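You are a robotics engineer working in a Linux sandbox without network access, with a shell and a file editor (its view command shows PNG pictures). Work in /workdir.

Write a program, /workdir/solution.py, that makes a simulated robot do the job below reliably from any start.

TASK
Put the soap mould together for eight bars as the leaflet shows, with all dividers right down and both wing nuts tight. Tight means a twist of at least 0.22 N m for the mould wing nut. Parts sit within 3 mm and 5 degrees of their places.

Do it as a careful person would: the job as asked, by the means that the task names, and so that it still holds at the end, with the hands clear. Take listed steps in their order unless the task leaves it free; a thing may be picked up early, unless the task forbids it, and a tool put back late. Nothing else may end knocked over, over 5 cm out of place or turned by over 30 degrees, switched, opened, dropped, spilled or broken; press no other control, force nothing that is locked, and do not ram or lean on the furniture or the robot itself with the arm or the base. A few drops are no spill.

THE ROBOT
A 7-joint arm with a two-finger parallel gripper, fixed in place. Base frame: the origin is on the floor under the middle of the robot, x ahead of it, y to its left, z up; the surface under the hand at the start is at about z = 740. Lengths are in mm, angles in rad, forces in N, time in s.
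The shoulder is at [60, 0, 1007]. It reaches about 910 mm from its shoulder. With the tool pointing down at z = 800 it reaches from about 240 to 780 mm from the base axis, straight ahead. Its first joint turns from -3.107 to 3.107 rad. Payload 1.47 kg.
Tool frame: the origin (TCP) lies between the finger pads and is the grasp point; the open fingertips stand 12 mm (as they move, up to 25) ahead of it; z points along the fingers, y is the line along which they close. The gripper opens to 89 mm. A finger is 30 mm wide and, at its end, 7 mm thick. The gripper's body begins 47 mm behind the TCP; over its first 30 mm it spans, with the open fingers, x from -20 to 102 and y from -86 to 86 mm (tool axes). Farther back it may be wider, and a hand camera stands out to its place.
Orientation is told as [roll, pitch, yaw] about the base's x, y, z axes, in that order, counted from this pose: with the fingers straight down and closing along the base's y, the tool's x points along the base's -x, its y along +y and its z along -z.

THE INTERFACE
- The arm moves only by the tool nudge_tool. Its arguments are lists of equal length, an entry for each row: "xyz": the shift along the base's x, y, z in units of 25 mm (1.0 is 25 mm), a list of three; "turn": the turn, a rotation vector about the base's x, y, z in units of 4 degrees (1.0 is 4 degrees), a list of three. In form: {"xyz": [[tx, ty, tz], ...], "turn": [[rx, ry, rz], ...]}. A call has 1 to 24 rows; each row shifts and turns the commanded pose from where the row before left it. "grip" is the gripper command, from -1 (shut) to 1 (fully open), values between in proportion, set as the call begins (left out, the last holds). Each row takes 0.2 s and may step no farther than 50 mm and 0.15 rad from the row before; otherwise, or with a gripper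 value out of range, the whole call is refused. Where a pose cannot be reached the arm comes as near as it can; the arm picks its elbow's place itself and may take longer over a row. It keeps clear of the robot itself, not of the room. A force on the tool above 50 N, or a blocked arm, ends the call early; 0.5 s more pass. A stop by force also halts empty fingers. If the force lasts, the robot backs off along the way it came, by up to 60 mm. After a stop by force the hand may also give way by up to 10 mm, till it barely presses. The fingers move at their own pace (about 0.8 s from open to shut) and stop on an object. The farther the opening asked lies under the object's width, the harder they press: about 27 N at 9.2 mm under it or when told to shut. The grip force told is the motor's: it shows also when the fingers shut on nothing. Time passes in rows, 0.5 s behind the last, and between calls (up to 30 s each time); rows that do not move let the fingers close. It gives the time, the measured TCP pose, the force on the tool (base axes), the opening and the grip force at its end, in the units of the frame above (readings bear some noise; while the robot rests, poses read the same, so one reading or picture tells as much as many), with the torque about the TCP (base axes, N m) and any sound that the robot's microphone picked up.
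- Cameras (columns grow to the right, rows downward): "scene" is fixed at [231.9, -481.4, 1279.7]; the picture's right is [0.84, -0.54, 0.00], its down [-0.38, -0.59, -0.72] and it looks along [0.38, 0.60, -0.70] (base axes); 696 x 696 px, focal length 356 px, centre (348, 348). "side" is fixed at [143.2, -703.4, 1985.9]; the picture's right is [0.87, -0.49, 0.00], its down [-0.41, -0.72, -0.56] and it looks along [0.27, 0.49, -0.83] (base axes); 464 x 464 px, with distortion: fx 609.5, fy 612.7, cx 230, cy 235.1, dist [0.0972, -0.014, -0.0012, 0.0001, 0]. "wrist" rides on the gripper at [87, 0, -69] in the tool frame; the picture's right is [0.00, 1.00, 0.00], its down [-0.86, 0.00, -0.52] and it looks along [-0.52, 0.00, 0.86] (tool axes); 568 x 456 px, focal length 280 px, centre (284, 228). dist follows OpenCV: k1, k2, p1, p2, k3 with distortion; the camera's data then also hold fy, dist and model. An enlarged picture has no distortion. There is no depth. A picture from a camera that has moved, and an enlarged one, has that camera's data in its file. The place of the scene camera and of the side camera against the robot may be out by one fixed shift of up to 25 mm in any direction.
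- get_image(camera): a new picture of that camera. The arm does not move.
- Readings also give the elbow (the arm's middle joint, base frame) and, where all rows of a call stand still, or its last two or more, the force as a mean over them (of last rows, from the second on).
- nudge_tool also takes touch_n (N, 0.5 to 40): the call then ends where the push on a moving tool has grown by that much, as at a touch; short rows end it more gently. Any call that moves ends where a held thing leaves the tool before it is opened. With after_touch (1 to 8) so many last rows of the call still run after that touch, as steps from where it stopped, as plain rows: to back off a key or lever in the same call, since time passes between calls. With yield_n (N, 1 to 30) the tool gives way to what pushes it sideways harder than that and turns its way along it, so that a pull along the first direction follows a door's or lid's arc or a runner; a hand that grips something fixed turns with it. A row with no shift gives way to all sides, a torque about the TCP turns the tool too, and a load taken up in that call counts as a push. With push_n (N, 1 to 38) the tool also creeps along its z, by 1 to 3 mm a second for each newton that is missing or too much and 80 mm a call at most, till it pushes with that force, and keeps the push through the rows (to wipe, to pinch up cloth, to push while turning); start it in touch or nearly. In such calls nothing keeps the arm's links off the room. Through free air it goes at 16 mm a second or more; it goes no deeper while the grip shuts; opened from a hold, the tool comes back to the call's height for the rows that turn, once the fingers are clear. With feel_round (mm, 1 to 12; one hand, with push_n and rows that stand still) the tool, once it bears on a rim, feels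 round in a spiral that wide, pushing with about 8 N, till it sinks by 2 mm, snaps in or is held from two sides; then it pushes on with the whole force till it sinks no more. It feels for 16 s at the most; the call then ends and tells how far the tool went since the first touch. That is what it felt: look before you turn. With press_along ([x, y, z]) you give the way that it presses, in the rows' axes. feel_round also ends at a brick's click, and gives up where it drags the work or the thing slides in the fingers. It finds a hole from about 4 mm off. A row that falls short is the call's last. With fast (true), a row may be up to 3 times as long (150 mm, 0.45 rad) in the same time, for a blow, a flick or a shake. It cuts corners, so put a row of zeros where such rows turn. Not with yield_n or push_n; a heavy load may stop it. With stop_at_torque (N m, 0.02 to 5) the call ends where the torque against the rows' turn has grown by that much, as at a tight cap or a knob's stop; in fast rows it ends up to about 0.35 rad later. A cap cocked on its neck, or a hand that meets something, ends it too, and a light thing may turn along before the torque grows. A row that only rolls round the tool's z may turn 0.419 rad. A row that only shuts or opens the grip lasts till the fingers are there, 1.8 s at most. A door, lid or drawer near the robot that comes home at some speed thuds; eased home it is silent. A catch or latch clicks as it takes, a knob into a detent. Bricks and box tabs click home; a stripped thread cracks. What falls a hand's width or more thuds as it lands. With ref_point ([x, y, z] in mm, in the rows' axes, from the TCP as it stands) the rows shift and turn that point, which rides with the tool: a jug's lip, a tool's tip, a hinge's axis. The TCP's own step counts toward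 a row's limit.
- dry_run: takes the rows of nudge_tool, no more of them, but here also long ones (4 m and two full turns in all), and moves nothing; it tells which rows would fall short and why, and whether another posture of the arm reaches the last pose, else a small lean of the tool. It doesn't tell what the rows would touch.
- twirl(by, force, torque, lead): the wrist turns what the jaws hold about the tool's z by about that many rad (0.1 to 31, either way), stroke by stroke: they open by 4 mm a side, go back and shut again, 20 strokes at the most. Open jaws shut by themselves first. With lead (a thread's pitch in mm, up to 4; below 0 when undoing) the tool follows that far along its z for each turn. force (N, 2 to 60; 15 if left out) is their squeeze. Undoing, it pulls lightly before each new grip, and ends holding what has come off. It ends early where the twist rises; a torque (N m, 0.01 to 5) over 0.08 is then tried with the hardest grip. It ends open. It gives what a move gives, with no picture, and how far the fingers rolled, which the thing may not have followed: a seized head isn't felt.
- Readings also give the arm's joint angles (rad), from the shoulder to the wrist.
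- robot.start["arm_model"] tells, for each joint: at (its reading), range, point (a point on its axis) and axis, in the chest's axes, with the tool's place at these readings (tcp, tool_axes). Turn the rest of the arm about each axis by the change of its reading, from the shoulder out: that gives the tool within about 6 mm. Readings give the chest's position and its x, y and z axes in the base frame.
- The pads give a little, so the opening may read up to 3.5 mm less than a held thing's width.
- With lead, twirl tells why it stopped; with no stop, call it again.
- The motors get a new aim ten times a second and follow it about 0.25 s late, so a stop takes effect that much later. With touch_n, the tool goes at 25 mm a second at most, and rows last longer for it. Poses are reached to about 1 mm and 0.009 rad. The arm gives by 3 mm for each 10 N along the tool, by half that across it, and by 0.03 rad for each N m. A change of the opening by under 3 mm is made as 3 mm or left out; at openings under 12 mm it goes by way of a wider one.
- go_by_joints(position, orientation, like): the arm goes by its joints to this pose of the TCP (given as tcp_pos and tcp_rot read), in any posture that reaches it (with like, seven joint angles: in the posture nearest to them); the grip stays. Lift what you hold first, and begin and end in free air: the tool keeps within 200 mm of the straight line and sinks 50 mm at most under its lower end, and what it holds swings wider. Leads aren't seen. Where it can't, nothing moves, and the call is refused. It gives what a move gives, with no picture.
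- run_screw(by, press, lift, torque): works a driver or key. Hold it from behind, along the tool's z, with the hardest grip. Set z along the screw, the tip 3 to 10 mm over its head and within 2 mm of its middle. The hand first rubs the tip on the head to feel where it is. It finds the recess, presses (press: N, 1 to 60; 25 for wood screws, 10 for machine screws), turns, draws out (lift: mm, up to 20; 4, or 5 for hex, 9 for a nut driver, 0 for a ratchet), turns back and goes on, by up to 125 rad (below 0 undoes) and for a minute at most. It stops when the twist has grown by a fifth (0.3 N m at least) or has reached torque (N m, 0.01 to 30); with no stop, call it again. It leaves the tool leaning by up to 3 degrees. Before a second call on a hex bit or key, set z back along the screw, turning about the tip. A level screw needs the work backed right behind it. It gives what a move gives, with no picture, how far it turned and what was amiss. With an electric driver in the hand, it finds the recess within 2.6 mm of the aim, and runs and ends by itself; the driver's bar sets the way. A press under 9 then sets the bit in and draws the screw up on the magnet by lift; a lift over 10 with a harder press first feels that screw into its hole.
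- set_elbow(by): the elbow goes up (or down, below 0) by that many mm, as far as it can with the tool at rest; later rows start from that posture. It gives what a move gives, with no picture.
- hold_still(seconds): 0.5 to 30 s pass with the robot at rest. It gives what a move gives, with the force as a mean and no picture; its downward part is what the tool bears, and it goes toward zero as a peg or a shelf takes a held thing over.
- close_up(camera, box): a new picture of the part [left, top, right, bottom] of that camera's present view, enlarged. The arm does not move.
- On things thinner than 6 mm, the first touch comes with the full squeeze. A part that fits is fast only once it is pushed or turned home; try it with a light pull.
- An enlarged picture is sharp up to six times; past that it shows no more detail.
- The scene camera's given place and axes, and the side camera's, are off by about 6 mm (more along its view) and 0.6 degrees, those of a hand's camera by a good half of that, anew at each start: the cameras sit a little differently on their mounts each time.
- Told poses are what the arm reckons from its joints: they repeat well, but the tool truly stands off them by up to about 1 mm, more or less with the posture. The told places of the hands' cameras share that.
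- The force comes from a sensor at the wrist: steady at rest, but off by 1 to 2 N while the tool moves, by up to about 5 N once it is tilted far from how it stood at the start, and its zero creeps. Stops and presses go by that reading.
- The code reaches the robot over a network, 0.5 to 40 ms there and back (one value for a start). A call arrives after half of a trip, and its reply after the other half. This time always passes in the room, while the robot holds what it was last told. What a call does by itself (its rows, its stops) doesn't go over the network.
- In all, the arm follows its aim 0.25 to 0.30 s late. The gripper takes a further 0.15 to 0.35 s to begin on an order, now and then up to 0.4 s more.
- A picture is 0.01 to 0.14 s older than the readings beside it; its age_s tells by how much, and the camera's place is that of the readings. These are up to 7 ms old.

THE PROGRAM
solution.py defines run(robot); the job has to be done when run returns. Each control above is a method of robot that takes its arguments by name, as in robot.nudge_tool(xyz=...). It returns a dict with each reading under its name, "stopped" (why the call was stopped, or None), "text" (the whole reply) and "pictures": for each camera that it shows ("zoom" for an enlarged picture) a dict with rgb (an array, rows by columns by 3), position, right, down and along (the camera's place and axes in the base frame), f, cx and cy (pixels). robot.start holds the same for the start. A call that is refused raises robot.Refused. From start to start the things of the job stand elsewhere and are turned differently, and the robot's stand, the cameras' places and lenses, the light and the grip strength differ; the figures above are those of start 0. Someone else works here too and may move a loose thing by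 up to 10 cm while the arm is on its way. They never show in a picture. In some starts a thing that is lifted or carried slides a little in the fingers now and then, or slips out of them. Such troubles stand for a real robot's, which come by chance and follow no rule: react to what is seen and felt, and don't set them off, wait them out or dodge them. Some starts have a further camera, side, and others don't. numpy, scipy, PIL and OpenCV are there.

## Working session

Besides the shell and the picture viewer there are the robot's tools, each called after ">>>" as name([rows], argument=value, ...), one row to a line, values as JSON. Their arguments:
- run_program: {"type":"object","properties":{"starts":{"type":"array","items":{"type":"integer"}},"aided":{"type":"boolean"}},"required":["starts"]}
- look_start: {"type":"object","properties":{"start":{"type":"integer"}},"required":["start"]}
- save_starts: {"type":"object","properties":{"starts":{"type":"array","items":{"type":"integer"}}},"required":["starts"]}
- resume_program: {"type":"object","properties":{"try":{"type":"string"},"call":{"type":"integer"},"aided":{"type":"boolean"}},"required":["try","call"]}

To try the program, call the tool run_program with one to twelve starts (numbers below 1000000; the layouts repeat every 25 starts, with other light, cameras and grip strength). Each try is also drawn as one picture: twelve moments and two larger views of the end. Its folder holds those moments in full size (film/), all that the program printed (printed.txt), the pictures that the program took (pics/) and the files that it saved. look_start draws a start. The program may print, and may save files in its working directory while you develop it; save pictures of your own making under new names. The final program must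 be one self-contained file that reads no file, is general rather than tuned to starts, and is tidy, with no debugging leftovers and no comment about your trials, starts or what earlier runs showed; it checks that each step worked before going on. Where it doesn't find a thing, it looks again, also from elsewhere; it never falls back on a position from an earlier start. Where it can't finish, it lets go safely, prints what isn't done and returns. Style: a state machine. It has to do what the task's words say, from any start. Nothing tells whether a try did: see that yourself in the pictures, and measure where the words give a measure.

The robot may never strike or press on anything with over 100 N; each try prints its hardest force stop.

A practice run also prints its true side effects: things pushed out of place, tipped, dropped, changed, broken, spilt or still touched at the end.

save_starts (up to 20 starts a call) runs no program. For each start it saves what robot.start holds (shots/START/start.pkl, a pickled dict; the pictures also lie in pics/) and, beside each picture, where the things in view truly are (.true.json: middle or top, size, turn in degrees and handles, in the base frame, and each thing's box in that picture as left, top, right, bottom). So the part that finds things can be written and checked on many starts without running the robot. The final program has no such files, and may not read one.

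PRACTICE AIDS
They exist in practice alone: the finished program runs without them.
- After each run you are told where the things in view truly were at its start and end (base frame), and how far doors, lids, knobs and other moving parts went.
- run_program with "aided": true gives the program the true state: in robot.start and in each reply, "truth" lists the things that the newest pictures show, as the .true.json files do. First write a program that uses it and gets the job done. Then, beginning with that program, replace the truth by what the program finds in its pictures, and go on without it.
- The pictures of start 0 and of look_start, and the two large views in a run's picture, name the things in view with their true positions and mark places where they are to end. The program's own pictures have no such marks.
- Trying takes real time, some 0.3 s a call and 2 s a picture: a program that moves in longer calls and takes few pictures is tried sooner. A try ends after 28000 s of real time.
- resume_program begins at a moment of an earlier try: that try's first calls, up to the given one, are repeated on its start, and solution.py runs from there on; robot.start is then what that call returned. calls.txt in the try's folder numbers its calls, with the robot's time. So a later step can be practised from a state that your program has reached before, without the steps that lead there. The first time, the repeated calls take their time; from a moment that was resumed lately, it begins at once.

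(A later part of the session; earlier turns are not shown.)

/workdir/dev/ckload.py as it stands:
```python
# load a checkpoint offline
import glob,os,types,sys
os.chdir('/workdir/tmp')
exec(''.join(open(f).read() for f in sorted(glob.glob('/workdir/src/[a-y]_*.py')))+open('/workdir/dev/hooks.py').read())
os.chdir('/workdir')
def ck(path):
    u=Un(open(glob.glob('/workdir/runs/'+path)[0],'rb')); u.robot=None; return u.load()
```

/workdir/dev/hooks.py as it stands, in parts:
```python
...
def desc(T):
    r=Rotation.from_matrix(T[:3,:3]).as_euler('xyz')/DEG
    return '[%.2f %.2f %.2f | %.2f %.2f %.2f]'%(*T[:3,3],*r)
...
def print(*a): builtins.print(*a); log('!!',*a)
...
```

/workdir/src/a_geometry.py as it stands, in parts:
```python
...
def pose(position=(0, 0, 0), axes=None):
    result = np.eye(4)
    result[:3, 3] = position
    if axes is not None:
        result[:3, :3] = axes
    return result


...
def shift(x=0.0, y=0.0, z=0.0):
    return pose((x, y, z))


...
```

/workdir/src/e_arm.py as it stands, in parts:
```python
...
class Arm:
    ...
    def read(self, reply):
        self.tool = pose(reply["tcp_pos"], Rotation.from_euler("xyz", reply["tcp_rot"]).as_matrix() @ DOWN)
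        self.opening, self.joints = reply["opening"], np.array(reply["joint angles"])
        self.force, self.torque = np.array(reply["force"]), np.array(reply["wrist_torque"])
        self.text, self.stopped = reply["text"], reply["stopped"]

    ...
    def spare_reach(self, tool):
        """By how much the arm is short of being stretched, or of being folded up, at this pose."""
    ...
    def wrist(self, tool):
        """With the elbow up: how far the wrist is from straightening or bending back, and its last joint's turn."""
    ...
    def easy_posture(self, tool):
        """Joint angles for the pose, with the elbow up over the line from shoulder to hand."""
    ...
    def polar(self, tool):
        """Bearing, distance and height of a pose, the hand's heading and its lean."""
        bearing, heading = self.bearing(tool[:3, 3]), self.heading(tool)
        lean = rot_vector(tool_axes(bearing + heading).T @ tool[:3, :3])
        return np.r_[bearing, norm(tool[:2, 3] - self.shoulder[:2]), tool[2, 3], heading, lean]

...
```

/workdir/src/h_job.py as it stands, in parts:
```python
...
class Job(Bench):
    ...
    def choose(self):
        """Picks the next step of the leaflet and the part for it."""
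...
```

```bash
cd /workdir && ./sv 2 1 030_start1:end 030_start6:end 030_start8:end 030_start9:end 030_start10:end 030_start25:end; for s in 1 6 8 9 10 25; do echo == $s; grep -E "^DROP|^cpu" runs/030_start$s/log.txt | cut -c1-130; done
```

```text
== 1
DROP LS at [622.15 289.98 932.45 | 0.00 -0.16 -100.42] in base [173.02 235.22 144.19]
cpu 78.383022701 MB 317
== 6
DROP SE at [545.17 -104.61 857.79 | 0.17 -0.17 -1.06] in base [-107.62   -1.7    72.31]
cpu 39.288150697 MB 327
== 8
DROP LS at [329.38 183.03 932.82 | -0.40 0.21 56.24] in base [153.99 -17.91 144.  ]
cpu 32.499081244 MB 316
== 9
DROP SE at [368.88 33.63 926.02 | -0.29 -0.41 -113.91] in base [-80.   -44.82 140.11]
DROP SE at [405.43 346.60 876.32 | 90.00 71.44 -75.69] in base [  4.38 269.08 116.09]
DROP SE at [405.12 139.44 941.13 | -0.10 16.58 -59.88] in base [-39.52  64.23 156.56]
DROP LD at [511.19 361.40 926.49 | -0.11 0.13 89.99] in base [ 85.28 271.01 141.74]
cpu 255.79153491399998 MB 325
== 10
DROP LS at [470.81 51.61 932.87 | 0.17 -0.04 11.49] in base [  0.72 -66.82 143.79]
cpu 336.01568077300004 MB 323
== 25
DROP SE at [423.50 99.09 845.31 | -0.12 0.01 -100.21] in base [108.08   0.19  59.63]
cpu 191.146054435 MB 327
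```

View /workdir/tmp/a.png

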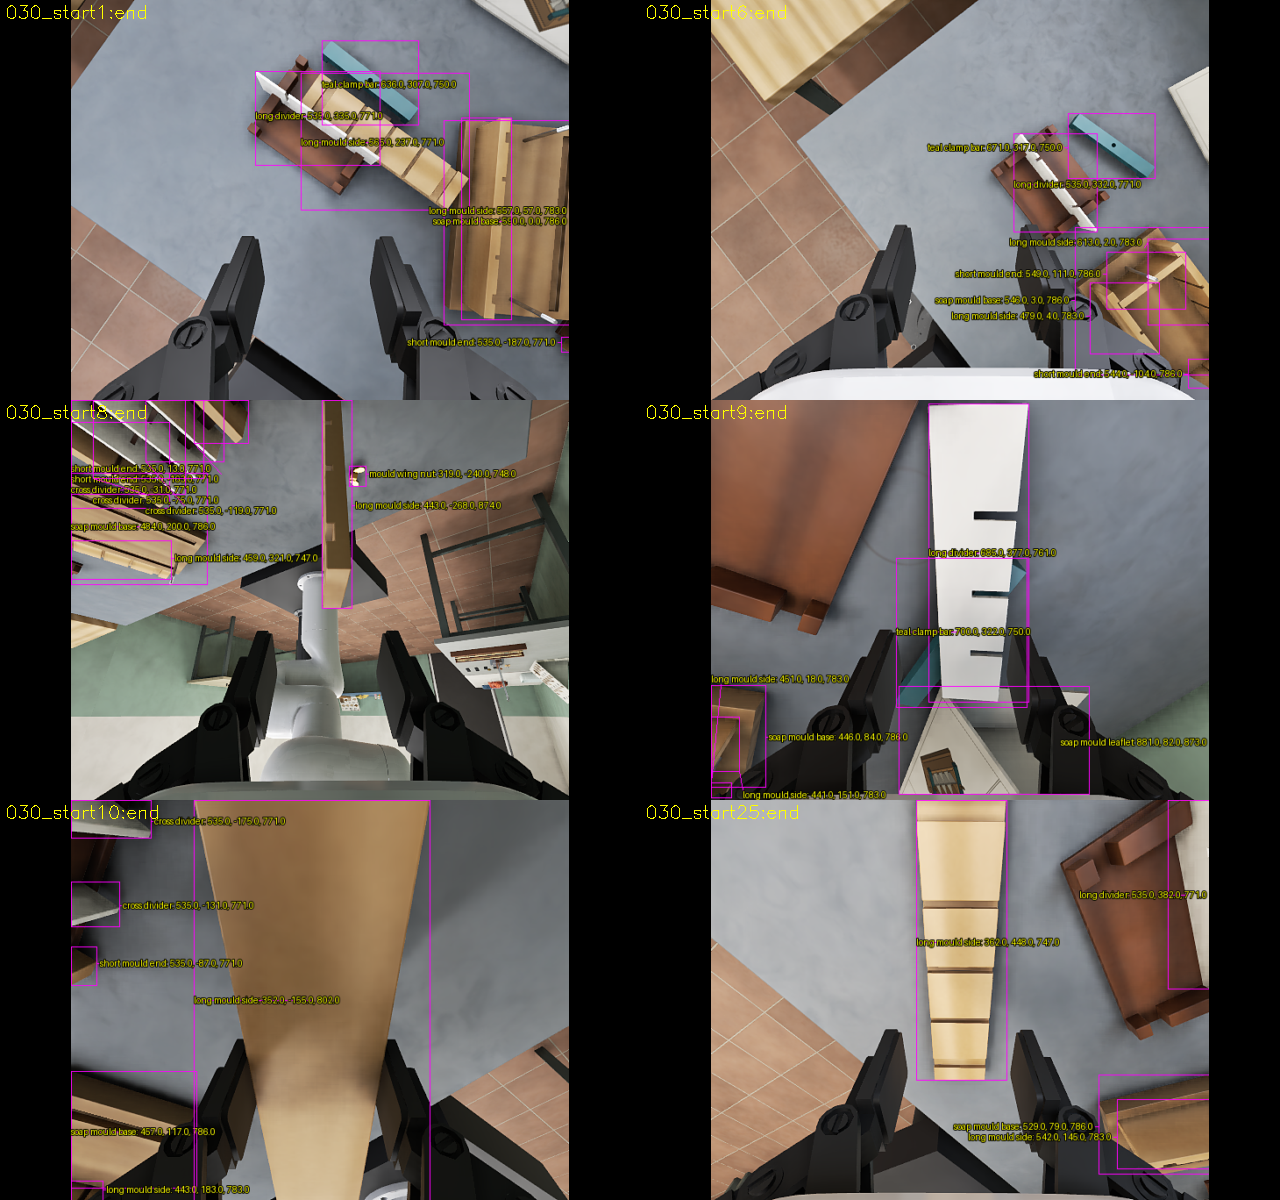

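```bash
cd /workdir && cat > lgs <<'EOF'
#!/bin/sh
# lgs RUN : short log after first DROP, without bulk fits
W=${W:-150} ./lg runs/$1 | sed -n '/^DROP\|Setback/,$p' | grep -vE '^ fit v\[[0-9]+, [0-9]+, [0-9]+' 
EOF
chmod +x lgs; ./lgs 030_start1 | grep -v '^ #' | head -24; echo; ./lgs 030_start1 | awk '/== take/{c++} c==1' | head -12; echo ======6;  ./lgs 030_start6 | grep -v '^ #' | head -24
```

```text
DROP LS at [622.15 289.98 932.45 | 0.00 -0.16 -100.42] in base [173.02 235.22 144.19]
!! Setback: the part has left the fingers
== recover #88
== search #92
 rect LS 0.80 [538.18 233.34 771.27 | 86.23 0.79 -92.37]
 best v[14, 15, 16, 17] LS 1210/1241 e794 [593.66 230.81 770.94 | 89.78 -1.06 88.26] d[0.24 3.33 -55.44 -0.39 -179.27 -6.23]
 best v[14, 15, 16, 17] LS 1203/1234 e789 [593.71 230.82 770.96 | 89.65 -1.06 88.27] d[4.26 9.54 -53.47 2.37 -179.11 16.17]
 best v[14, 15, 16, 17] LS 471/656 e19 [538.18 243.83 770.37 | -89.77 -1.04 88.24] d[2.64 0.62 -0.18 1.44 -4.73 179.29]
 rect LS 0.50 [547.86 237.05 811.93 | 34.38 -14.17 -90.42]
 best v[14, 15, 16, 17] LS 154/997 e42 [546.08 236.07 814.71 | -35.06 15.53 89.31] d[1.65 -0.07 3.02 1.98 0.96 -179.44]
 best v[14, 15, 16, 17] LS 167/1207 e41 [546.54 234.22 816.92 | -34.15 -15.47 -90.66] d[-0.51 1.67 -1.43 0.24 0.2 0.19]
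 best v[14, 15, 16, 17] LS 165/1041 e39 [567.21 235.91 802.73 | -31.92 11.06 79.42] d[0.94 0.43 1.17 0.77 -2.85 -179.16]
== choose #109
== approach #109 LS c4.7 [364.52 130.10 874.00 | 62.00 90.00 0.00]
 best v[18] LS 291/298 e170 [594.17 230.61 770.89 | 89.89 -1.16 88.18] d[-0.18 -0.06 0.51 0.11 -0.07 0.1]
== take #115
!! Setback: the fingers have not closed on the long side
== recover #118
== search #122
== choose #136
== approach #136 LS c4.7 [364.52 130.10 874.00 | 62.00 90.00 0.00]
 best v[23] LS 298/311 e187 [593.47 231.32 770.65 | 89.86 -1.24 88.78] d[0.68 -0.24 -0.73 -0.01 0.59 0.09]
== take #141
!! Setback: the fingers have not closed on the long side

== take #115
 #116 n2 p 565.3 203.1 822.9 F -0.4 -0.6 -0.2 M 0.11 -0.04 -0.06 o69.9 e 0.1 -0.2 0.1
 #117 n9 touch=5 p 565.9 221.2 791.7 F -0.5 -0.6 -0.6 M 0.13 -0.04 -0.05 o69.9 e 0.1 0.3 0.4
 #118 n1 grip=-1.0 p 563.7 221.6 791.2 F -4.3 -1.7 1.5 M 0.13 0.09 0.22 o59.9 e -2.1 0.7 -0.1
!! Setback: the fingers have not closed on the long side
== recover #118
 #119 h secon=0.5 p 563.7 221.6 791.2 F -4.0 -1.6 1.2 M 0.25 0.07 0.21 o59.9 
 #120 n1 p 563.7 221.6 791.2 F -4.8 -1.7 1.4 M 0.22 -0.10 0.15 o59.9 e -2.1 0.7 0.0
 #121 n1 grip=0.53 p 563.7 221.5 791.3 F -0.3 -0.7 -0.5 M 0.14 -0.03 -0.04 o68.3 e -2.1 0.6 0.1
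 #122 n7 p 564.6 194.0 839.0 F -0.6 -0.8 -0.4 M 0.14 -0.05 -0.05 o68.3 e -0.3 -0.1 -0.2
== search #122
 #123 n1 grip=1.0 p 564.7 193.9 839.0 F -0.4 -0.7 -0.4 M 0.14 -0.04 -0.05 o88.8 e -0.2 -0.2 -0.2
======6
DROP SE at [545.17 -104.61 857.79 | 0.17 -0.17 -1.06] in base [-107.62 -1.7 72.31]
!! Setback: the part has left the fingers
== recover #176
== search #180
 rect SE 0.43 [754.41 34.03 828.58 | 26.97 -38.06 -129.66]
 best v[26, 27, 28, 29] SE 42/161 e20 [752.28 -2.49 795.79 | 152.29 38.50 50.77] d[2.98 -0.64 -49.03 -0.79 179.77 1.57]
 best v[26, 27, 28, 29] SE 68/156 e23 [744.08 -13.21 802.01 | 151.57 43.90 48.92] d[1.44 -3.48 -50.85 -2.78 179.36 -1.74]
 best v[26, 27, 28, 29] SE 73/154 e18 [737.99 25.74 844.78 | 29.07 -41.88 -124.15] d[0.47 -1.59 0.09 -0.09 -0.02 1.51]
 rect SE 0.60 [755.31 18.73 822.74 | -34.38 -40.11 -127.05]
 best v[26, 27, 28, 29] SE 32/109 e6 [756.22 19.80 821.58 | 35.56 40.64 53.97] d[-1.82 0.06 0.06 1.39 -0.82 -179.67]
 best v[26, 27, 28, 29] SE 33/195 e13 [751.23 18.80 831.23 | -35.53 -40.52 -125.85] d[-4.12 -1.18 -0.05 -0.62 -0.7 0.29]
 best v[26, 27, 28, 29] SE 43/209 e22 [763.54 13.63 848.71 | 34.00 23.76 39.66] d[0.53 0.73 -0.36 0.07 0.03 178.95]
 rect SE 0.55 [576.43 726.97 850.66 | 53.41 42.73 103.73]
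 best v[30, 31, 32, 33, 34, 35, 36] SE 0/37 e0 [542.29 697.77 828.74 | 126.61 -42.72 -76.25] d[-0.01 -0.06 -49.99 0.03 -180.01 0.04]
 best v[30, 31, 32, 33, 34, 35, 36] SE 10/90 e2 [325.99 737.64 844.24 | -48.89 -31.03 -68.06] d[0.05 -0.27 -50.79 -179.96 0.01 -0.09]
 best v[30, 31, 32, 33, 34, 35, 36] SE 44/92 e3 [314.89 678.22 853.90 | -64.72 -13.05 -166.87] d[-0.42 0.35 -0.14 -0.38 -0.03 179.48]
 rect SE 0.53 [304.78 704.89 842.82 | 24.74 -1.51 -4.12]
 best v[30, 31, 32, 33, 34, 35, 36] SE 47/92 e6 [302.82 704.87 843.12 | 24.64 -2.75 -2.76] d[-1.94 0 0.39 -0.05 -0.55 1.75]
 best v[30, 31, 32, 33, 34, 35, 36] SE 47/90 e6 [305.63 685.95 862.48 | 34.11 -9.01 -9.01] d[-1.1 -0.74 -0.13 -0.66 0.14 -178.24]
 best v[30, 31, 32, 33, 34, 35, 36] SE 44/94 e3 [309.16 689.00 859.42 | 33.96 23.42 25.22] d[-0.19 0.8 -0.19 -0.71 0.03 178.44]
 rect SE 0.47 [445.28 699.36 848.17 | 79.78 37.32 39.25]
 best v[37, 38, 39, 40, 41, 42, 43] SE 38/112 e3 [410.58 733.87 840.61 | -99.85 36.85 39.77] d[0.57 -0.29 -49.51 -179.96 -0.84 0.51]
 best v[37, 38, 39, 40, 41, 42, 43] SE 43/120 e2 [420.33 701.04 846.33 | -86.33 -30.98 -149.16] d[-0.72 0.59 -49.95 179.93 -0.31 -0.41]
 best v[37, 38, 39, 40, 41, 42, 43] SE 43/120 e2 [390.44 710.79 838.21 | -112.67 -30.59 -149.69] d[-0.76 0.47 -1.62 -0.09 -0.2 -179.91]
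```

```bash
cd /workdir && ./lgs 030_start8 | awk '/== choose/{c++} c>=1' | head -60
```

```text
== choose #95
== approach #95 LS c4.7 [467.84 -285.74 874.00 | 35.00 90.00 0.00]
 #96 n1 grip=0.58 p 266.6 212.3 979.9 F 0.4 0.1 -0.3 M 0.01 0.02 0.01 o69.7 e 0.4 0.1 -0.1
 #97 n12 p 364.5 247.3 837.9 F 0.2 -0.1 0.5 M 0.03 -0.01 -0.01 o69.7 e -0.0 -0.2 0.5
 #98 s by=100 p 364.5 247.4 837.9 F 0.0 -0.1 0.4 M 0.01 -0.02 -0.01 o69.7 
 #99 n1 p 364.6 248.0 836.6 F 0.1 0.0 0.2 M -0.01 0.00 0.00 o69.7 e 0.1 0.5 -0.8
 #100 n1 p 364.8 248.2 838.0 F -0.2 0.2 0.4 M -0.02 -0.05 0.03 o69.7 e 0.3 0.7 0.6
 best v[18] LS 297/309 e177 [320.66 244.21 768.60 | 90.27 -0.18 -137.38] d[-1.86 0.34 -0.56 0.16 -0.04 -0.07]
== take #101
 #102 n2 p 359.4 241.4 821.0 F 0.3 0.3 0.4 M -0.02 0.01 0.01 o69.7 e -0.1 -0.9 -0.2
 #103 n9 touch=5 p 347.0 230.1 789.6 F 0.3 0.1 0.5 M 0.00 0.01 0.00 o69.7 e -0.1 -0.6 0.2
 #104 n1 grip=-1.0 p 346.8 230.3 789.6 F 0.2 -0.1 0.3 M 0.02 0.02 0.01 o55.9 e -0.3 -0.4 0.2
 #105 n5 touch=15 p 347.0 230.2 815.0 F 0.2 -0.3 -1.1 M 0.04 0.01 -0.02 o55.9 e -0.1 -0.5 0.6
== put_down #105
 #106 n24 p 358.9 16.3 958.6 F 0.4 -0.1 -1.3 M 0.02 0.07 -0.01 o55.9 
 #107 n23 p 457.4 -253.4 959.0 F 0.0 0.0 -0.6 M 0.10 -0.08 0.01 o55.9 e 0.5 -0.8 0.5
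 #108 n3 p 457.2 -252.7 912.1 F -0.1 -0.2 -0.5 M 0.12 -0.08 0.00 o55.9 e 0.3 -0.1 0.3
 fit v[19] LS* 0/0 e0 d[0. 0 0. 0 0. 0.]
 #110 n1 p 457.2 -252.6 910.1 F 0.2 0.1 -0.8 M 0.07 -0.05 -0.01 o55.9 e 0.3 -0.0 0.3
 #111 n11 touch=2.5 p 457.2 -252.3 888.6 F -0.2 -0.1 -0.6 M 0.10 -0.09 0.02 o55.9 e 0.3 0.3 -0.2
 #112 n18 touch=2 p 457.3 -252.5 885.2 F -0.4 0.4 1.1 M 0.05 -0.06 0.03 o55.9 TOUCH8: e 0.4 0.1 0.0
 #113 n1 p 457.3 -252.4 885.2 F -0.1 0.2 1.2 M 0.04 -0.03 -0.02 o55.9 e 0.4 0.2 0.0
 #114 n1 grip=0.58 p 457.3 -252.5 885.2 F 0.1 0.1 1.0 M 0.07 -0.06 0.00 o69.7 e 0.4 0.1 0.0
 #115 n6 p 485.3 -212.4 911.6 F 0.0 0.2 0.7 M 0.05 -0.05 0.00 o69.7 e 0.7 0.5 0.3
== inspect #115
 #116 n1 grip=1.0 p 484.4 -213.3 911.8 F 0.0 0.1 0.6 M 0.03 -0.04 0.01 o88.8 e -0.2 -0.4 0.5
 #117 n24 p 357.3 -291.6 1088.0 F 0.1 0.0 -0.2 M -0.02 -0.01 -0.02 o88.8 e -0.7 -0.2 -0.0
 #118 s by=100 p 358.0 -291.1 1087.9 F 0.1 0.2 -0.1 M -0.03 0.00 -0.01 o88.8 
 #119 n1 p 358.4 -291.7 1088.0 F -0.1 -0.1 -0.1 M 0.00 -0.03 0.01 o88.8 e 0.4 -0.3 -0.0
 #121 n6 p 432.6 -187.0 1087.9 F 0.0 0.2 -0.1 M -0.03 -0.02 -0.02 o88.8 e 0.2 0.1 -0.1
 #122 n1 p 432.5 -187.3 1088.2 F 0.0 0.0 -0.2 M -0.01 -0.02 -0.01 o88.8 e 0.1 -0.2 0.2
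 fit v[20, 21] LS 91/92 e91 d[-0.18 -1.16 -2.32 0.16 -0.39 -0.1]
== choose #123
== approach #123 LS c8.7 seat
 #124 n1 grip=-0.37 p 432.4 -187.4 1088.2 F -0.1 -0.1 -0.1 M 0.00 -0.03 0.01 o28.3 e -0.0 -0.3 0.2
 #125 n14 p 472.1 -281.6 1058.2 F 0.9 -0.2 -0.1 M 0.01 0.11 0.03 o28.3 out of reach, approached as far as the arm can: row 14 (row 14: the arm is stre
!! Setback: the arm falls short of a pose
== recover #125
 #126 h secon=0.5 p 472.0 -281.6 1058.4 F 0.7 0.2 0.3 M -0.05 0.07 0.05 o28.3 
 #127 n1 p 472.0 -281.6 1058.4 F 1.0 -0.1 0.4 M -0.01 0.10 0.05 o28.3 e -0.1 0.0 0.0
 #128 n1 grip=-0.18 p 472.0 -281.6 1058.4 F 0.5 -0.1 0.4 M -0.01 0.04 0.02 o36.3 e -0.1 0.0 0.0
 #129 n6 p 472.0 -281.6 1058.4 F 0.5 0.0 0.2 M -0.01 0.06 0.03 o36.3 out of reach, approached as far as the arm can: row 1 (row 1: the arm is stretche
!! Setback: the arm falls short of a pose
== recover #129
 #130 h secon=0.5 p 472.0 -281.6 1058.4 F 0.5 0.1 0.3 M -0.03 0.05 0.04 o36.3 
 #131 n1 p 472.0 -281.6 1058.4 F 0.8 0.2 0.5 M -0.06 0.06 0.06 o36.3 e 0.0 0.0 0.0
 #132 n1 grip=-0.0 p 472.0 -281.6 1058.4 F 0.8 0.0 0.3 M -0.02 0.08 0.04 o44.4 e 0.0 0.0 0.0
 #133 n7 p 471.8 -281.5 1059.3 F 0.5 0.2 0.5 M -0.05 0.04 0.04 o44.4 out of reach, approached as far as the arm can: row 1 (row 1: the arm is stretche
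!! Setback: the arm falls short of a pose
== recover #133
 #134 h secon=0.5 p 471.9 -281.7 1059.3 F 0.7 0.2 0.4 M -0.05 0.06 0.05 o44.4 
 #135 n1 p 471.9 -281.6 1059.3 F 0.6 -0.1 0.7 M -0.03 0.02 0.02 o44.4 e 0.1 -0.1 0.0
 #136 n1 grip=0.18 p 471.9 -281.6 1059.3 F 0.3 0.2 0.5 M -0.05 0.01 0.04 o52.4 e 0.1 -0.1 0.0
 #137 n7 p 471.5 -281.6 1060.3 F 0.5 0.4 0.6 M -0.07 0.02 0.05 o52.4 out of reach, approached as far as the arm can: row 1 (row 1: the arm is stretche
!! Setback: the arm falls short of a pose
== recover #137
 #138 h secon=0.5 p 471.6 -281.6 1060.1 F 0.6 0.2 0.4 M -0.05 0.04 0.05 o52.4 
 #139 n1 p 471.6 -281.6 1060.1 F 0.4 0.2 0.2 M -0.04 0.04 0.04 o52.4 e 0.1 0.0 0.0
 #140 n1 grip=0.36 p 471.6 -281.6 1060.1 F 0.7 0.3 0.3 M -0.06 0.07 0.06 o60.5 e 0.1 0.0 0.0
 #141 n7 p 471.4 -281.8 1060.3 F 0.5 0.0 0.1 M -0.01 0.05 0.03 o60.5 out of reach, approached as far as the arm can: row 1 (row 1: the arm is stretche
```

```bash
cd /workdir && grep -m1 -A1 "#125" runs/030_start8/log.txt | cut -c1-700; sed -n 125,126p runs/030_start8/calls.txt | cut -c1-600; ./sv 3 1 030_start1:18 030_start1:14 030_start6:27n 030_start6:26n 030_start9:end | head -1; cat > /tmp/t.py <<'EOF'
exec(open('/workdir/dev/ckload.py').read())
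j=ck('030_start8/ck_129_recover.pkl'); a=j.arm
print(a.joints,desc(a.tool),a.polar(a.tool),a.spare_reach(a.tool),a.wrist(a.tool),a.easy_posture(a.tool), a.limits.T)
j=ck('030_start8/ck_123_choose.pkl'); j.choose(); p=j.plan; T=p.part.pose@p.symmetry@p.grasp.closing
print(desc(T),a.polar(T),a.spare_reach(T),a.wrist(T),a.spare_reach(T@shift(z=-55)),a.wrist(T@shift(z=-55)),a.easy_posture(T@shift(z=-55)))
EOF
python3 /tmp/t.py
```

```text
 #125 n14  p 472.1 -281.6 1058.2 F 0.9 -0.2 -0.1 M 0.01 0.11 0.03 o28.3 out of reach, approached as far as the arm can: row 14 (row 14: the arm is stretched; short by 5.0 mm and 0.087 rad)
!! Setback: the arm falls short of a pose
125 210.2 s nudge_tool
126 211.2 s hold_still
[-0.54  0.95 -0.32  0.34  0.22  2.46 -0.07] [472.00 -281.60 1058.40 | 179.83 34.38 -34.41] [  -0.6   499.07 1058.4    -0.     -0.     -0.6    -0.  ] 0.5516362913434705 (np.float64(0.6856046955374784), -0.00014493453468994092) [-0.6   0.86 -0.    0.5  -0.    2.38  0.  ] [[-3.05 -2.02 -3.05 -0.05 -3.05 -1.66 -3.05]
 [ 3.05  2.06  3.05  3.16  3.05  3.11  3.05]]
[465.47 -285.51 867.72 | 179.86 41.61 -35.25] [ -0.61 495.93 867.72  -0.    -0.    -0.73   0.  ] 38.271807202852756 (np.float64(0.9417886527262088), -0.0016485046565289025) -5.179918413048426 (np.float64(0.755919040041179), -0.0013601553079220679) [-0.61  1.15 -0.    0.46 -0.    2.26  0.  ]
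```

View /workdir/tmp/a.png

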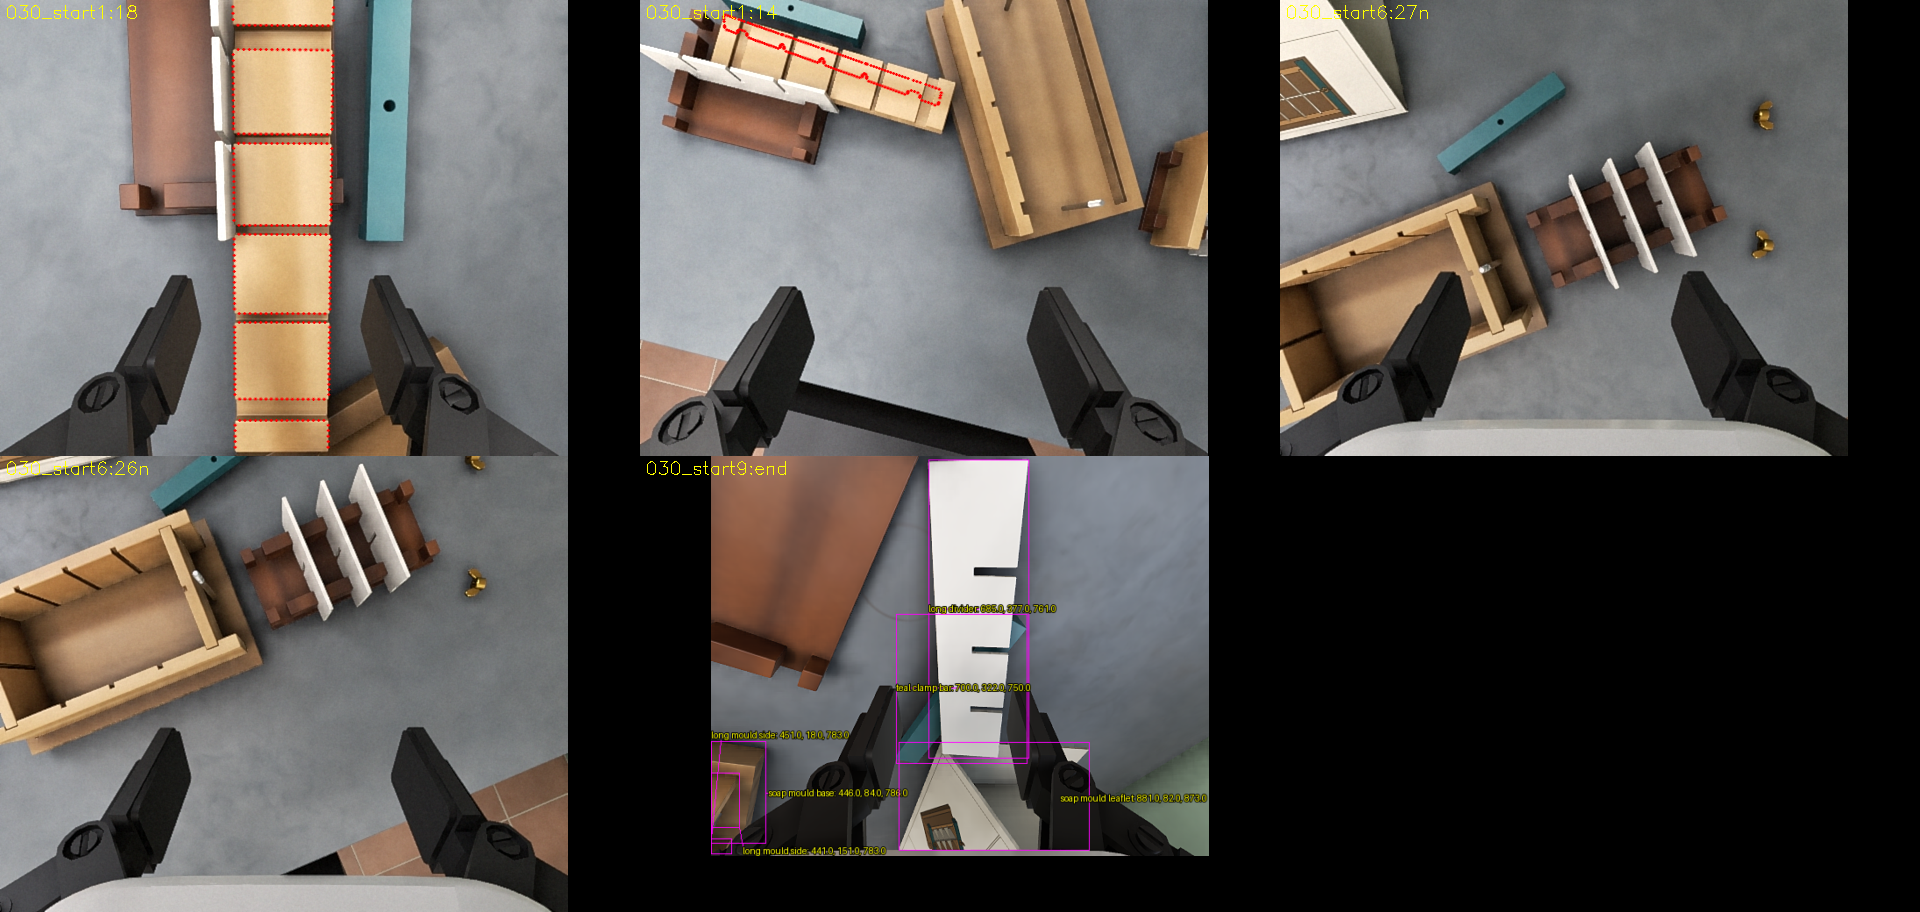

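```bash
cd /workdir && ./lgs 030_start10 | grep -v '^ #' | grep -v '^ best v\[.*,.*,.*\|^ rect' | head -44; ./lgs 030_start10 | grep '== approach' | awk '{print $3,$5,$6,$7,$8,$9,$10,$11,$12}' | tail -5
```

```text
DROP LS at [470.81 51.61 932.87 | 0.17 -0.04 11.49] in base [0.72 -66.82 143.79]
!! Setback: the part has left the fingers
== recover #50
== search #54
== choose #68
== approach #68 LS c0.0 seat
 best v[15] LS 179/179 e33 [392.54 411.55 796.14 | 0.03 -0.07 -55.31] d[0.4 -0.02 -0.01 0 0.04 0.03]
== take #72
== carry #76
 fit v[16] B 277/277 e32 d[0.43 0.1 -0.05 0 0.01 0.05]
 fit v[16] B 277/277 e32 d[0. -0.02 -0.02 0 0.01 -0.]
== touch_off #80
 fit v[17] B 198/198 e12 d[-0.36 -0.17 -0.36 0 -0.02 0.]
 fit v[17] B 198/198 e12 d[-0.13 -0.02 -0.04 -0.01 -0.01 0.02]
== enter #87
== sink #93
== choose #99
== slide #99
!! Setback: a long side has no room round it for the fingers
== inspect #108
 fit v[18, 19] LS 337/338 e42 d[0.63 -0.49 -0.11 0.29 -0.08 -0.06]
== choose #118
== approach #118 LS c4.8 [347.02 -372.98 747.00 | -90.00 0.00 131.00]
 best v[20] LS 165/165 e17 [501.67 -43.85 747.04 | -90.01 -0.09 -167.93] d[0.01 0.01 0.14 0.02 -0.07 -0.01]
== take #123
== put_down #127
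 fit v[21] LS* 116/116 e0 d[0. 0.26 -0.03 0 0.12 0.07]
== inspect #137
 fit v[22, 23] LS 315/315 e37 d[-0.46 0.07 -0.13 -0.07 0.04 -0.02]
== choose #146
== approach #146 LS c0.0 [347.02 -372.98 747.00 | -90.00 0.00 131.00]
 best v[24] LS 165/165 e17 [347.04 -372.44 746.94 | -90.07 0.11 130.93] d[0.86 -0.01 -0.24 0 0.02 0.13]
== take #151
== put_down #155
 fit v[25] LS* 107/107 e0 d[0 0.26 -0.04 0 0.11 -0.04]
== inspect #165
 fit v[26, 27] LS 321/321 e40 d[-0.6 0.14 0.3 -0.02 0.04 0.]
== choose #175
== approach #175 LS c0.0 [347.02 -372.98 747.00 | -90.00 0.00 131.00]
 best v[28] LS 164/164 e17 [346.61 -373.20 746.86 | -90.03 0.05 130.99] d[0.71 0 0.14 -0.01 -0.03 0.05]
== take #180
== put_down #184
 fit v[29] LS* 108/108 e0 d[0. 0.18 -0.05 0 0.12 0.01]
== inspect #194
#790 c0.0 [347.02 -372.98 747.00 | -90.00 0.00 131.00]
#817 c0.0 [347.02 -372.98 747.00 | -90.00 0.00 131.00]
#845 c0.0 [347.02 -372.98 747.00 | -90.00 0.00 131.00]
#873 c0.0 [347.02 -372.98 747.00 | -90.00 0.00 131.00]
#901 c0.0 [347.02 -372.98 747.00 | -90.00 0.00 131.00]
```

```bash
cd /workdir && W=130 ./lgs 030_start25 | grep -v '^ #' | grep -v '^ rect' | awk '/^ best v\[.*,.*,.*/{split($0,a," "); for(i=1;i<=NF;i++) if($i ~ /^[0-9]+\/[0-9]+$/){split($i,b,"/"); if(b[1]<0.68*b[2]) next}} {print}' | head -75
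```

```text
DROP SE at [423.50 99.09 845.31 | -0.12 0.01 -100.21] in base [108.08 0.19 59.63]
!! Setback: the part has left the fingers
== recover #131
== search #135
 best v[21, 22, 23, 24] SE 144/171 e3 [447.91 25.44 809.18 | -21.98 0.05 -10.51] d[1.69 -0.97 -5.93 -1.29 0.45 179.14]
 best v[21, 22, 23, 24] SE 157/162 e0 [498.75 -3.56 762.62 | -158.57 -0.01 169.50] d[0.01 0.65 -54.11 179.82 -0.57 0.32]
 best v[21, 22, 23, 24] SE 132/139 e0 [479.44 19.76 809.46 | -17.60 0.25 -10.51] d[0 -0.19 -2.49 3.11 0.16 179.34]
== choose #149
== approach #149 SE c0.0 seat
 best v[25] SE 100/100 e18 [534.82 -312.81 795.84 | 0.02 -0.15 -0.13] d[0.08 -0.3 -0.02 0.01 -0.21 -0.15]
== take #155
== carry #159
 fit v[26] B 62/66 e56 d[-0.82 -0.04 -0.33 0.01 0 0.04]
 fit v[26] B 62/66 e56 d[0.02 0.01 -0.08 0 -0.01 -0.01]; LS 106/106 e18 d[0. 0.02 -0.01 0 0 0.03]; LS 130/131 e21 d[-0.08 -0.06 0 
== touch_off #163
 fit v[27] B 57/57 e53 d[0.08 -0.09 -0.07 0.02 0 -0.11]
 fit v[27] B 57/57 e53 d[0.06 0.06 -0.01 0.01 0 -0.01]; LS 83/83 e12 d[-0.06 -0.03 -0.01 0 0 0.02]; LS 69/70 e18 d[0.05 0.07 0 -0.
== enter #170
 best v[28] LS 81/81 e12 [542.61 146.72 810.52 | 0.34 -0.04 169.26] d[-0.73 -1.79 0.12 0 0. -0.01]
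 best v[28] LS 108/108 e18 [516.65 13.47 810.52 | -0.32 0.03 -10.63] d[-0.07 -0.42 0.06 -0.01 0 -0.]
 best v[29] LS 80/80 e12 [542.27 145.16 810.53 | 0.34 -0.04 169.33] d[-0.69 -0.2 0.12 0 0.01 0.05]
 best v[29] LS 61/62 e16 [516.60 13.87 810.49 | -0.32 0.02 -10.65] d[-0.19 -0.04 0.03 0 0 -0.02]
== sink #178
== press_home #183
 fit v[30] B 136/150 e56 d[-0.5 -0.14 0.51 0.04 -0.08 -0.03]
 fit v[30] B 136/150 e56 d[0.36 0.09 -0.07 0 0 0.04]; LS 141/141 e27 d[-0.55 -0.08 0 0. 0 -0.06]; LS 125/128 e18 d[0.46 -0.25 -0.0
== choose #194
== slide #194
!! Setback: a short end has no room round it for the fingers
== inspect #201
 fit v[31, 32] SE 50/173 e0 d[0 2.18 -3.06 0.59 0.07 0.07]
!! Setback: a short end is not where it was
== search #209
 best v[33, 34, 35, 36] SE 95/110 e4 [476.16 159.58 808.22 | -24.33 0.54 168.89] d[-0.36 -1.86 -5.14 0.39 -2.22 0.82]
 best v[33, 34, 35, 36] SE 12/15 e0 [582.85 1.94 807.55 | 17.99 -0.96 -9.71] d[0.01 1.07 -3.65 -1.63 -0.26 179.93]
== choose #223
== slide #223
!! Setback: a short end has no room round it for the fingers
== inspect #230
 fit v[37, 38] SE 44/179 e0 d[-0.04 2.58 2.83 -0.28 -0.57 0.5]
!! Setback: a short end is not where it was
== search #238
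 best v[39, 40, 41, 42] SE 138/152 e4 [473.47 157.09 808.99 | -19.30 0.14 -10.64] d[-1.5 0.4 -4.01 0.19 -1.54 0.22]
 best v[39, 40, 41, 42] SE 136/146 e0 [524.44 147.56 809.05 | -18.31 0.18 -10.60] d[0 -0.52 -5.51 1.87 0.4 179.85]
== choose #253
== slide #253
!! Setback: a short end has no room round it for the fingers
== inspect #260
 fit v[43, 44] SE 28/175 e4 d[2.07 4.48 -4.73 -0.16 -0.01 -0.33]
!! Setback: a short end is not where it was
== search #267
 best v[45, 46, 47, 48] SE 134/139 e0 [480.19 19.08 808.43 | -19.54 0.02 -10.68] d[0. 0.52 -4.78 0.92 0.3 178.93]
 best v[45, 46, 47, 48] SE 151/183 e9 [445.91 9.10 761.83 | -159.61 -0.51 169.18] d[-0.42 -2.15 -59.84 179.93 -2.28 -2.16]
 best v[45, 46, 47, 48] SE 140/147 e6 [508.94 167.45 760.98 | -162.72 0.09 -10.62] d[1.8 -0.46 -51.62 -179.89 1.03 -3.05]
== choose #282
== slide #282
!! Setback: a short end has no room round it for the fingers
== inspect #289
 fit v[49, 50] SE 46/182 e7 d[-1.54 4.51 -1.46 0.05 0.27 0.09]
!! Setback: a short end is not where it was
== search #296
!! Setback: the base of the mould is not to be seen
== recover #309
== search #313
 best v[55, 56, 57, 58] LS 1197/1693 e742 [503.27 -48.31 748.32 | 118.97 0.91 -11.30] d[-1.59 -4.25 -64.16 -5.61 -176.93 -8.9]
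 best v[55, 56, 57, 58] SE 347/365 e48 [422.89 100.67 810.42 | -1.62 -0.52 -100.67] d[-0.65 -0.08 1.42 8.53 -0.4 -179.05]
 best v[55, 56, 57, 58] SE 166/171 e0 [527.11 149.90 808.77 | -20.67 -0.03 169.35] d[0. -1.3 -0.77 0.09 -0.71 0.47]
== choose #326
== approach #326 SE c2.6 [351.17 -154.93 790.00 | 0.00 0.00 152.00]
 best v[59] SE 90/94 e11 [423.62 100.30 812.37 | -1.49 -1.13 -100.56] d[0.25 0.74 1.98 0.12 -0.61 0.09]
== take #331
== put_down #335
 fit v[60] SE* 63/64 e12 d[0.3 -0.01 -1.18 0 1.04 0.01]
== inspect #346
 fit v[61, 62] SE 187/187 e36 d[0.84 -0.5 -0.42 1.21 -0.01 -0.32]
```

```bash
cd /workdir && ./sv 3 1 030_start25:21n 030_start25:23n 030_start25:33n; W=130 ./lgs 030_start9 | grep -v '^ #' | grep -v '^ rect' | awk '/^ best v\[.*,.*,.*/{split($0,a," "); for(i=1;i<=NF;i++) if($i ~ /^[0-9]+\/[0-9]+$/){split($i,b,"/"); if(b[1]<0.68*b[2]) next}} {print}' | grep -v '^ fit\|== recover\|== choose\|== search' | head -62;  ./lgs 030_start9 | awk '/approach.*LD/{c++} c==2' | head -14
```

```text
DROP SE at [368.88 33.63 926.02 | -0.29 -0.41 -113.91] in base [-80. -44.82 140.11]
!! Setback: the part has left the fingers
 best v[17, 18, 19, 20] SE 136/160 e1 [454.95 152.85 808.53 | -20.95 -0.00 -175.81] d[0.6 -1.86 -2.02 0.15 1.12 -0.31]
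== approach #133 SE c0.0 seat
 best v[21] SE 100/100 e18 [535.20 -312.34 795.55 | -0.07 -0.01 -0.04] d[0.22 -0.05 0.01 0 -0.04 -0.13]
== take #139
== carry #143
== touch_off #147
== enter #154
 best v[24] LS 103/104 e18 [450.56 18.32 811.14 | -0.45 0.09 4.47] d[0.06 0.38 0.04 -0.01 0 0.]
 best v[24] LS 80/80 e12 [439.87 152.93 810.95 | 0.33 -0.08 -175.70] d[0.7 -2.31 0.09 0 0. -0.]
 best v[25] LS 94/94 e15 [450.71 17.94 811.08 | -0.44 0.08 4.44] d[0.18 -0.01 -0.02 0 -0.01 -0.03]
 best v[25] LS 80/80 e12 [440.19 151.00 810.84 | 0.33 -0.09 -175.69] d[0.52 -0.37 -0.03 0 0 0.01]
== sink #162
== press_home #167
== slide #178
!! Setback: a short end has no room round it for the fingers
== inspect #185
!! Setback: a short end is not where it was
 best v[29, 30, 31, 32] SE 16/19 e0 [518.04 21.38 809.73 | -20.70 0.43 4.25] d[0.01 0.18 -2.49 1.01 0.18 179.81]
 best v[29, 30, 31, 32] SE 132/147 e0 [506.91 154.42 809.21 | -20.91 0.17 4.40] d[-0.01 1.09 -5.32 0.25 -1.54 -1.1]
== slide #205
!! Setback: a short end has no room round it for the fingers
== inspect #214
!! Setback: a short end is not where it was
 best v[35, 36, 37, 38] SE 448/450 e200 [288.60 130.33 765.39 | 88.83 16.36 179.42] d[-0.21 -0.52 1.48 -0.88 -0.87 1.45]
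== approach #234 SE c6.0 [351.95 335.75 804.50 | 131.00 90.00 0.00]
 best v[39] SE 134/136 e60 [288.64 130.43 764.78 | 88.57 16.03 179.48] d[0.13 -0.6 0.09 -0.28 0.04 0.33]
== take #238
== put_down #242
DROP SE at [405.43 346.60 876.32 | 90.00 71.44 -75.69] in base [4.38 269.08 116.09]
!! Setback: the part has left the fingers
 best v[40, 41, 42, 43] SE 527/529 e232 [428.99 427.67 746.29 | 88.77 0.34 107.05] d[0.18 -3.5 -0.15 4.07 1.37 2.31]
 best v[40, 41, 42, 43] SE 403/527 e158 [380.80 413.17 748.75 | 91.37 -4.50 -73.41] d[-1.04 -8.31 2.38 -4.51 -1. -11.1]
== approach #268 SE c0.0 [382.69 433.60 746.00 | 90.00 0.00 56.00]
 best v[44] SE 136/136 e60 [429.16 427.78 745.20 | 90.02 0.06 107.10] d[0.06 -1.1 0.17 1.24 0.05 0.28]
== take #273
== put_down #277
== inspect #286
== approach #293 SE c4.7 [351.95 335.75 804.50 | 49.00 -90.00 0.00]
 best v[48] SE 136/136 e60 [382.94 433.09 745.41 | 89.95 0.18 55.90] d[-0.38 -0.16 0.25 0.05 -0.08 -0.]
== take #297
== put_down #301
== inspect #310
== approach #318 SE c8.7 seat
 best v[52] SE 0/0 e0 [385.06 372.34 804.18 | -84.04 89.73 -34.75] d[0. 0 0. 0 0. 0.]
== take #322
== carry #326
DROP SE at [405.12 139.44 941.13 | -0.10 16.58 -59.88] in base [-39.52 64.23 156.56]
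!! Setback: the part has left the fingers
 best v[53, 54, 55, 56] SE 342/422 e135 [357.57 71.26 792.81 | 96.89 -21.52 -126.73] d[0.74 -0.15 -0.49 1.93 0.23 1.65]
 best v[53, 54, 55, 56] SE 303/426 e112 [356.58 70.75 789.75 | 95.23 -21.37 -126.75] d[3.66 9.94 -1.84 0.1 0.79 2.83]
 best v[53, 54, 55, 56] SE 53/60 e2 [450.47 16.09 808.89 | -22.02 -0.57 4.29] d[1.79 0.88 -5.38 2.39 -0.56 -179.71]
 best v[53, 54, 55, 56] SE 112/120 e0 [476.79 137.84 761.32 | -163.55 -0.12 -175.74] d[0. 0.06 -52.38 0.73 179.36 0.13]
== slide #349
!! Setback: a short end has no room round it for the fingers
== inspect #357
!! Setback: a short end is not where it was
 best v[59, 60, 61, 62] SE 525/526 e224 [356.82 70.40 790.12 | 107.16 -21.50 -126.71] d[-0.96 -0.83 1.34 -1.85 -0.16 -0.13]
 best v[59, 60, 61, 62] SE 401/526 e110 [356.93 71.27 790.13 | 95.18 -21.59 -126.74] d[1.83 6.3 -2.26 1.54 0.93 -0.06]
 best v[59, 60, 61, 62] SE 291/407 e8 [389.25 31.37 799.78 | -84.25 -20.71 -126.84] d[-2.03 0.61 -49.86 176.52 18.6 -0.77]
 best v[59, 60, 61, 62] SE 136/146 e3 [449.86 16.17 809.34 | -21.10 0.10 4.19] d[1.78 0.18 -2.35 1.65 0.17 179.75]
== approach #482 LD c0.0 [382.69 433.60 742.00 | 90.00 0.00 56.00]
 #483 n1 grip=0.44 p 357.0 318.1 985.7 F -0.3 -0.7 -0.1 M 0.09 -0.05 0.02 o64.4 e -0.4 -0.3 -0.0
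 #484 n12 p 517.5 338.4 839.5 F 0.0 -0.6 0.0 M 0.09 0.01 0.00 o64.4 e 0.2 -0.2 0.4
 #485 n1 p 517.4 338.9 839.9 F -0.1 -0.7 0.4 M 0.10 -0.01 0.00 o64.4 e 0.1 0.3 0.8
 best v[78] LD 194/194 e56 [543.64 333.79 762.90 | 91.64 8.30 102.77] d[0.12 0.37 0.51 0.97 -0.06 -0.35]
== take #486
 #487 n2 p 519.2 337.0 821.3 F 0.1 -0.7 0.1 M 0.10 0.00 -0.01 o64.4 e 0.2 0.1 0.4
 #488 n10 touch=5 p 519.2 331.0 785.2 F 0.0 -0.3 0.2 M 0.03 0.00 0.00 o64.4 e 0.0 -0.6 -0.1
 #489 n1 grip=-1.0 p 520.7 332.8 789.1 F 0.8 -0.1 5.7 M 0.15 0.02 -0.02 o0.0 e 1.5 1.2 3.8
!! Setback: the fingers have not closed on the long divider
== recover #489
 #490 h secon=0.5 p 520.7 332.8 789.1 F 0.8 0.3 5.4 M 0.11 -0.01 -0.02 o0.0 
 #491 n1 p 519.2 331.6 789.3 F 0.4 -0.4 0.8 M 0.11 0.03 -0.01 o0.0 e 0.0 0.0 0.2
 #492 n1 grip=-0.82 p 519.2 331.5 790.0 F 0.1 -0.5 1.9 M 0.13 0.01 -0.01 o8.2 e 0.0 -0.1 0.9
```

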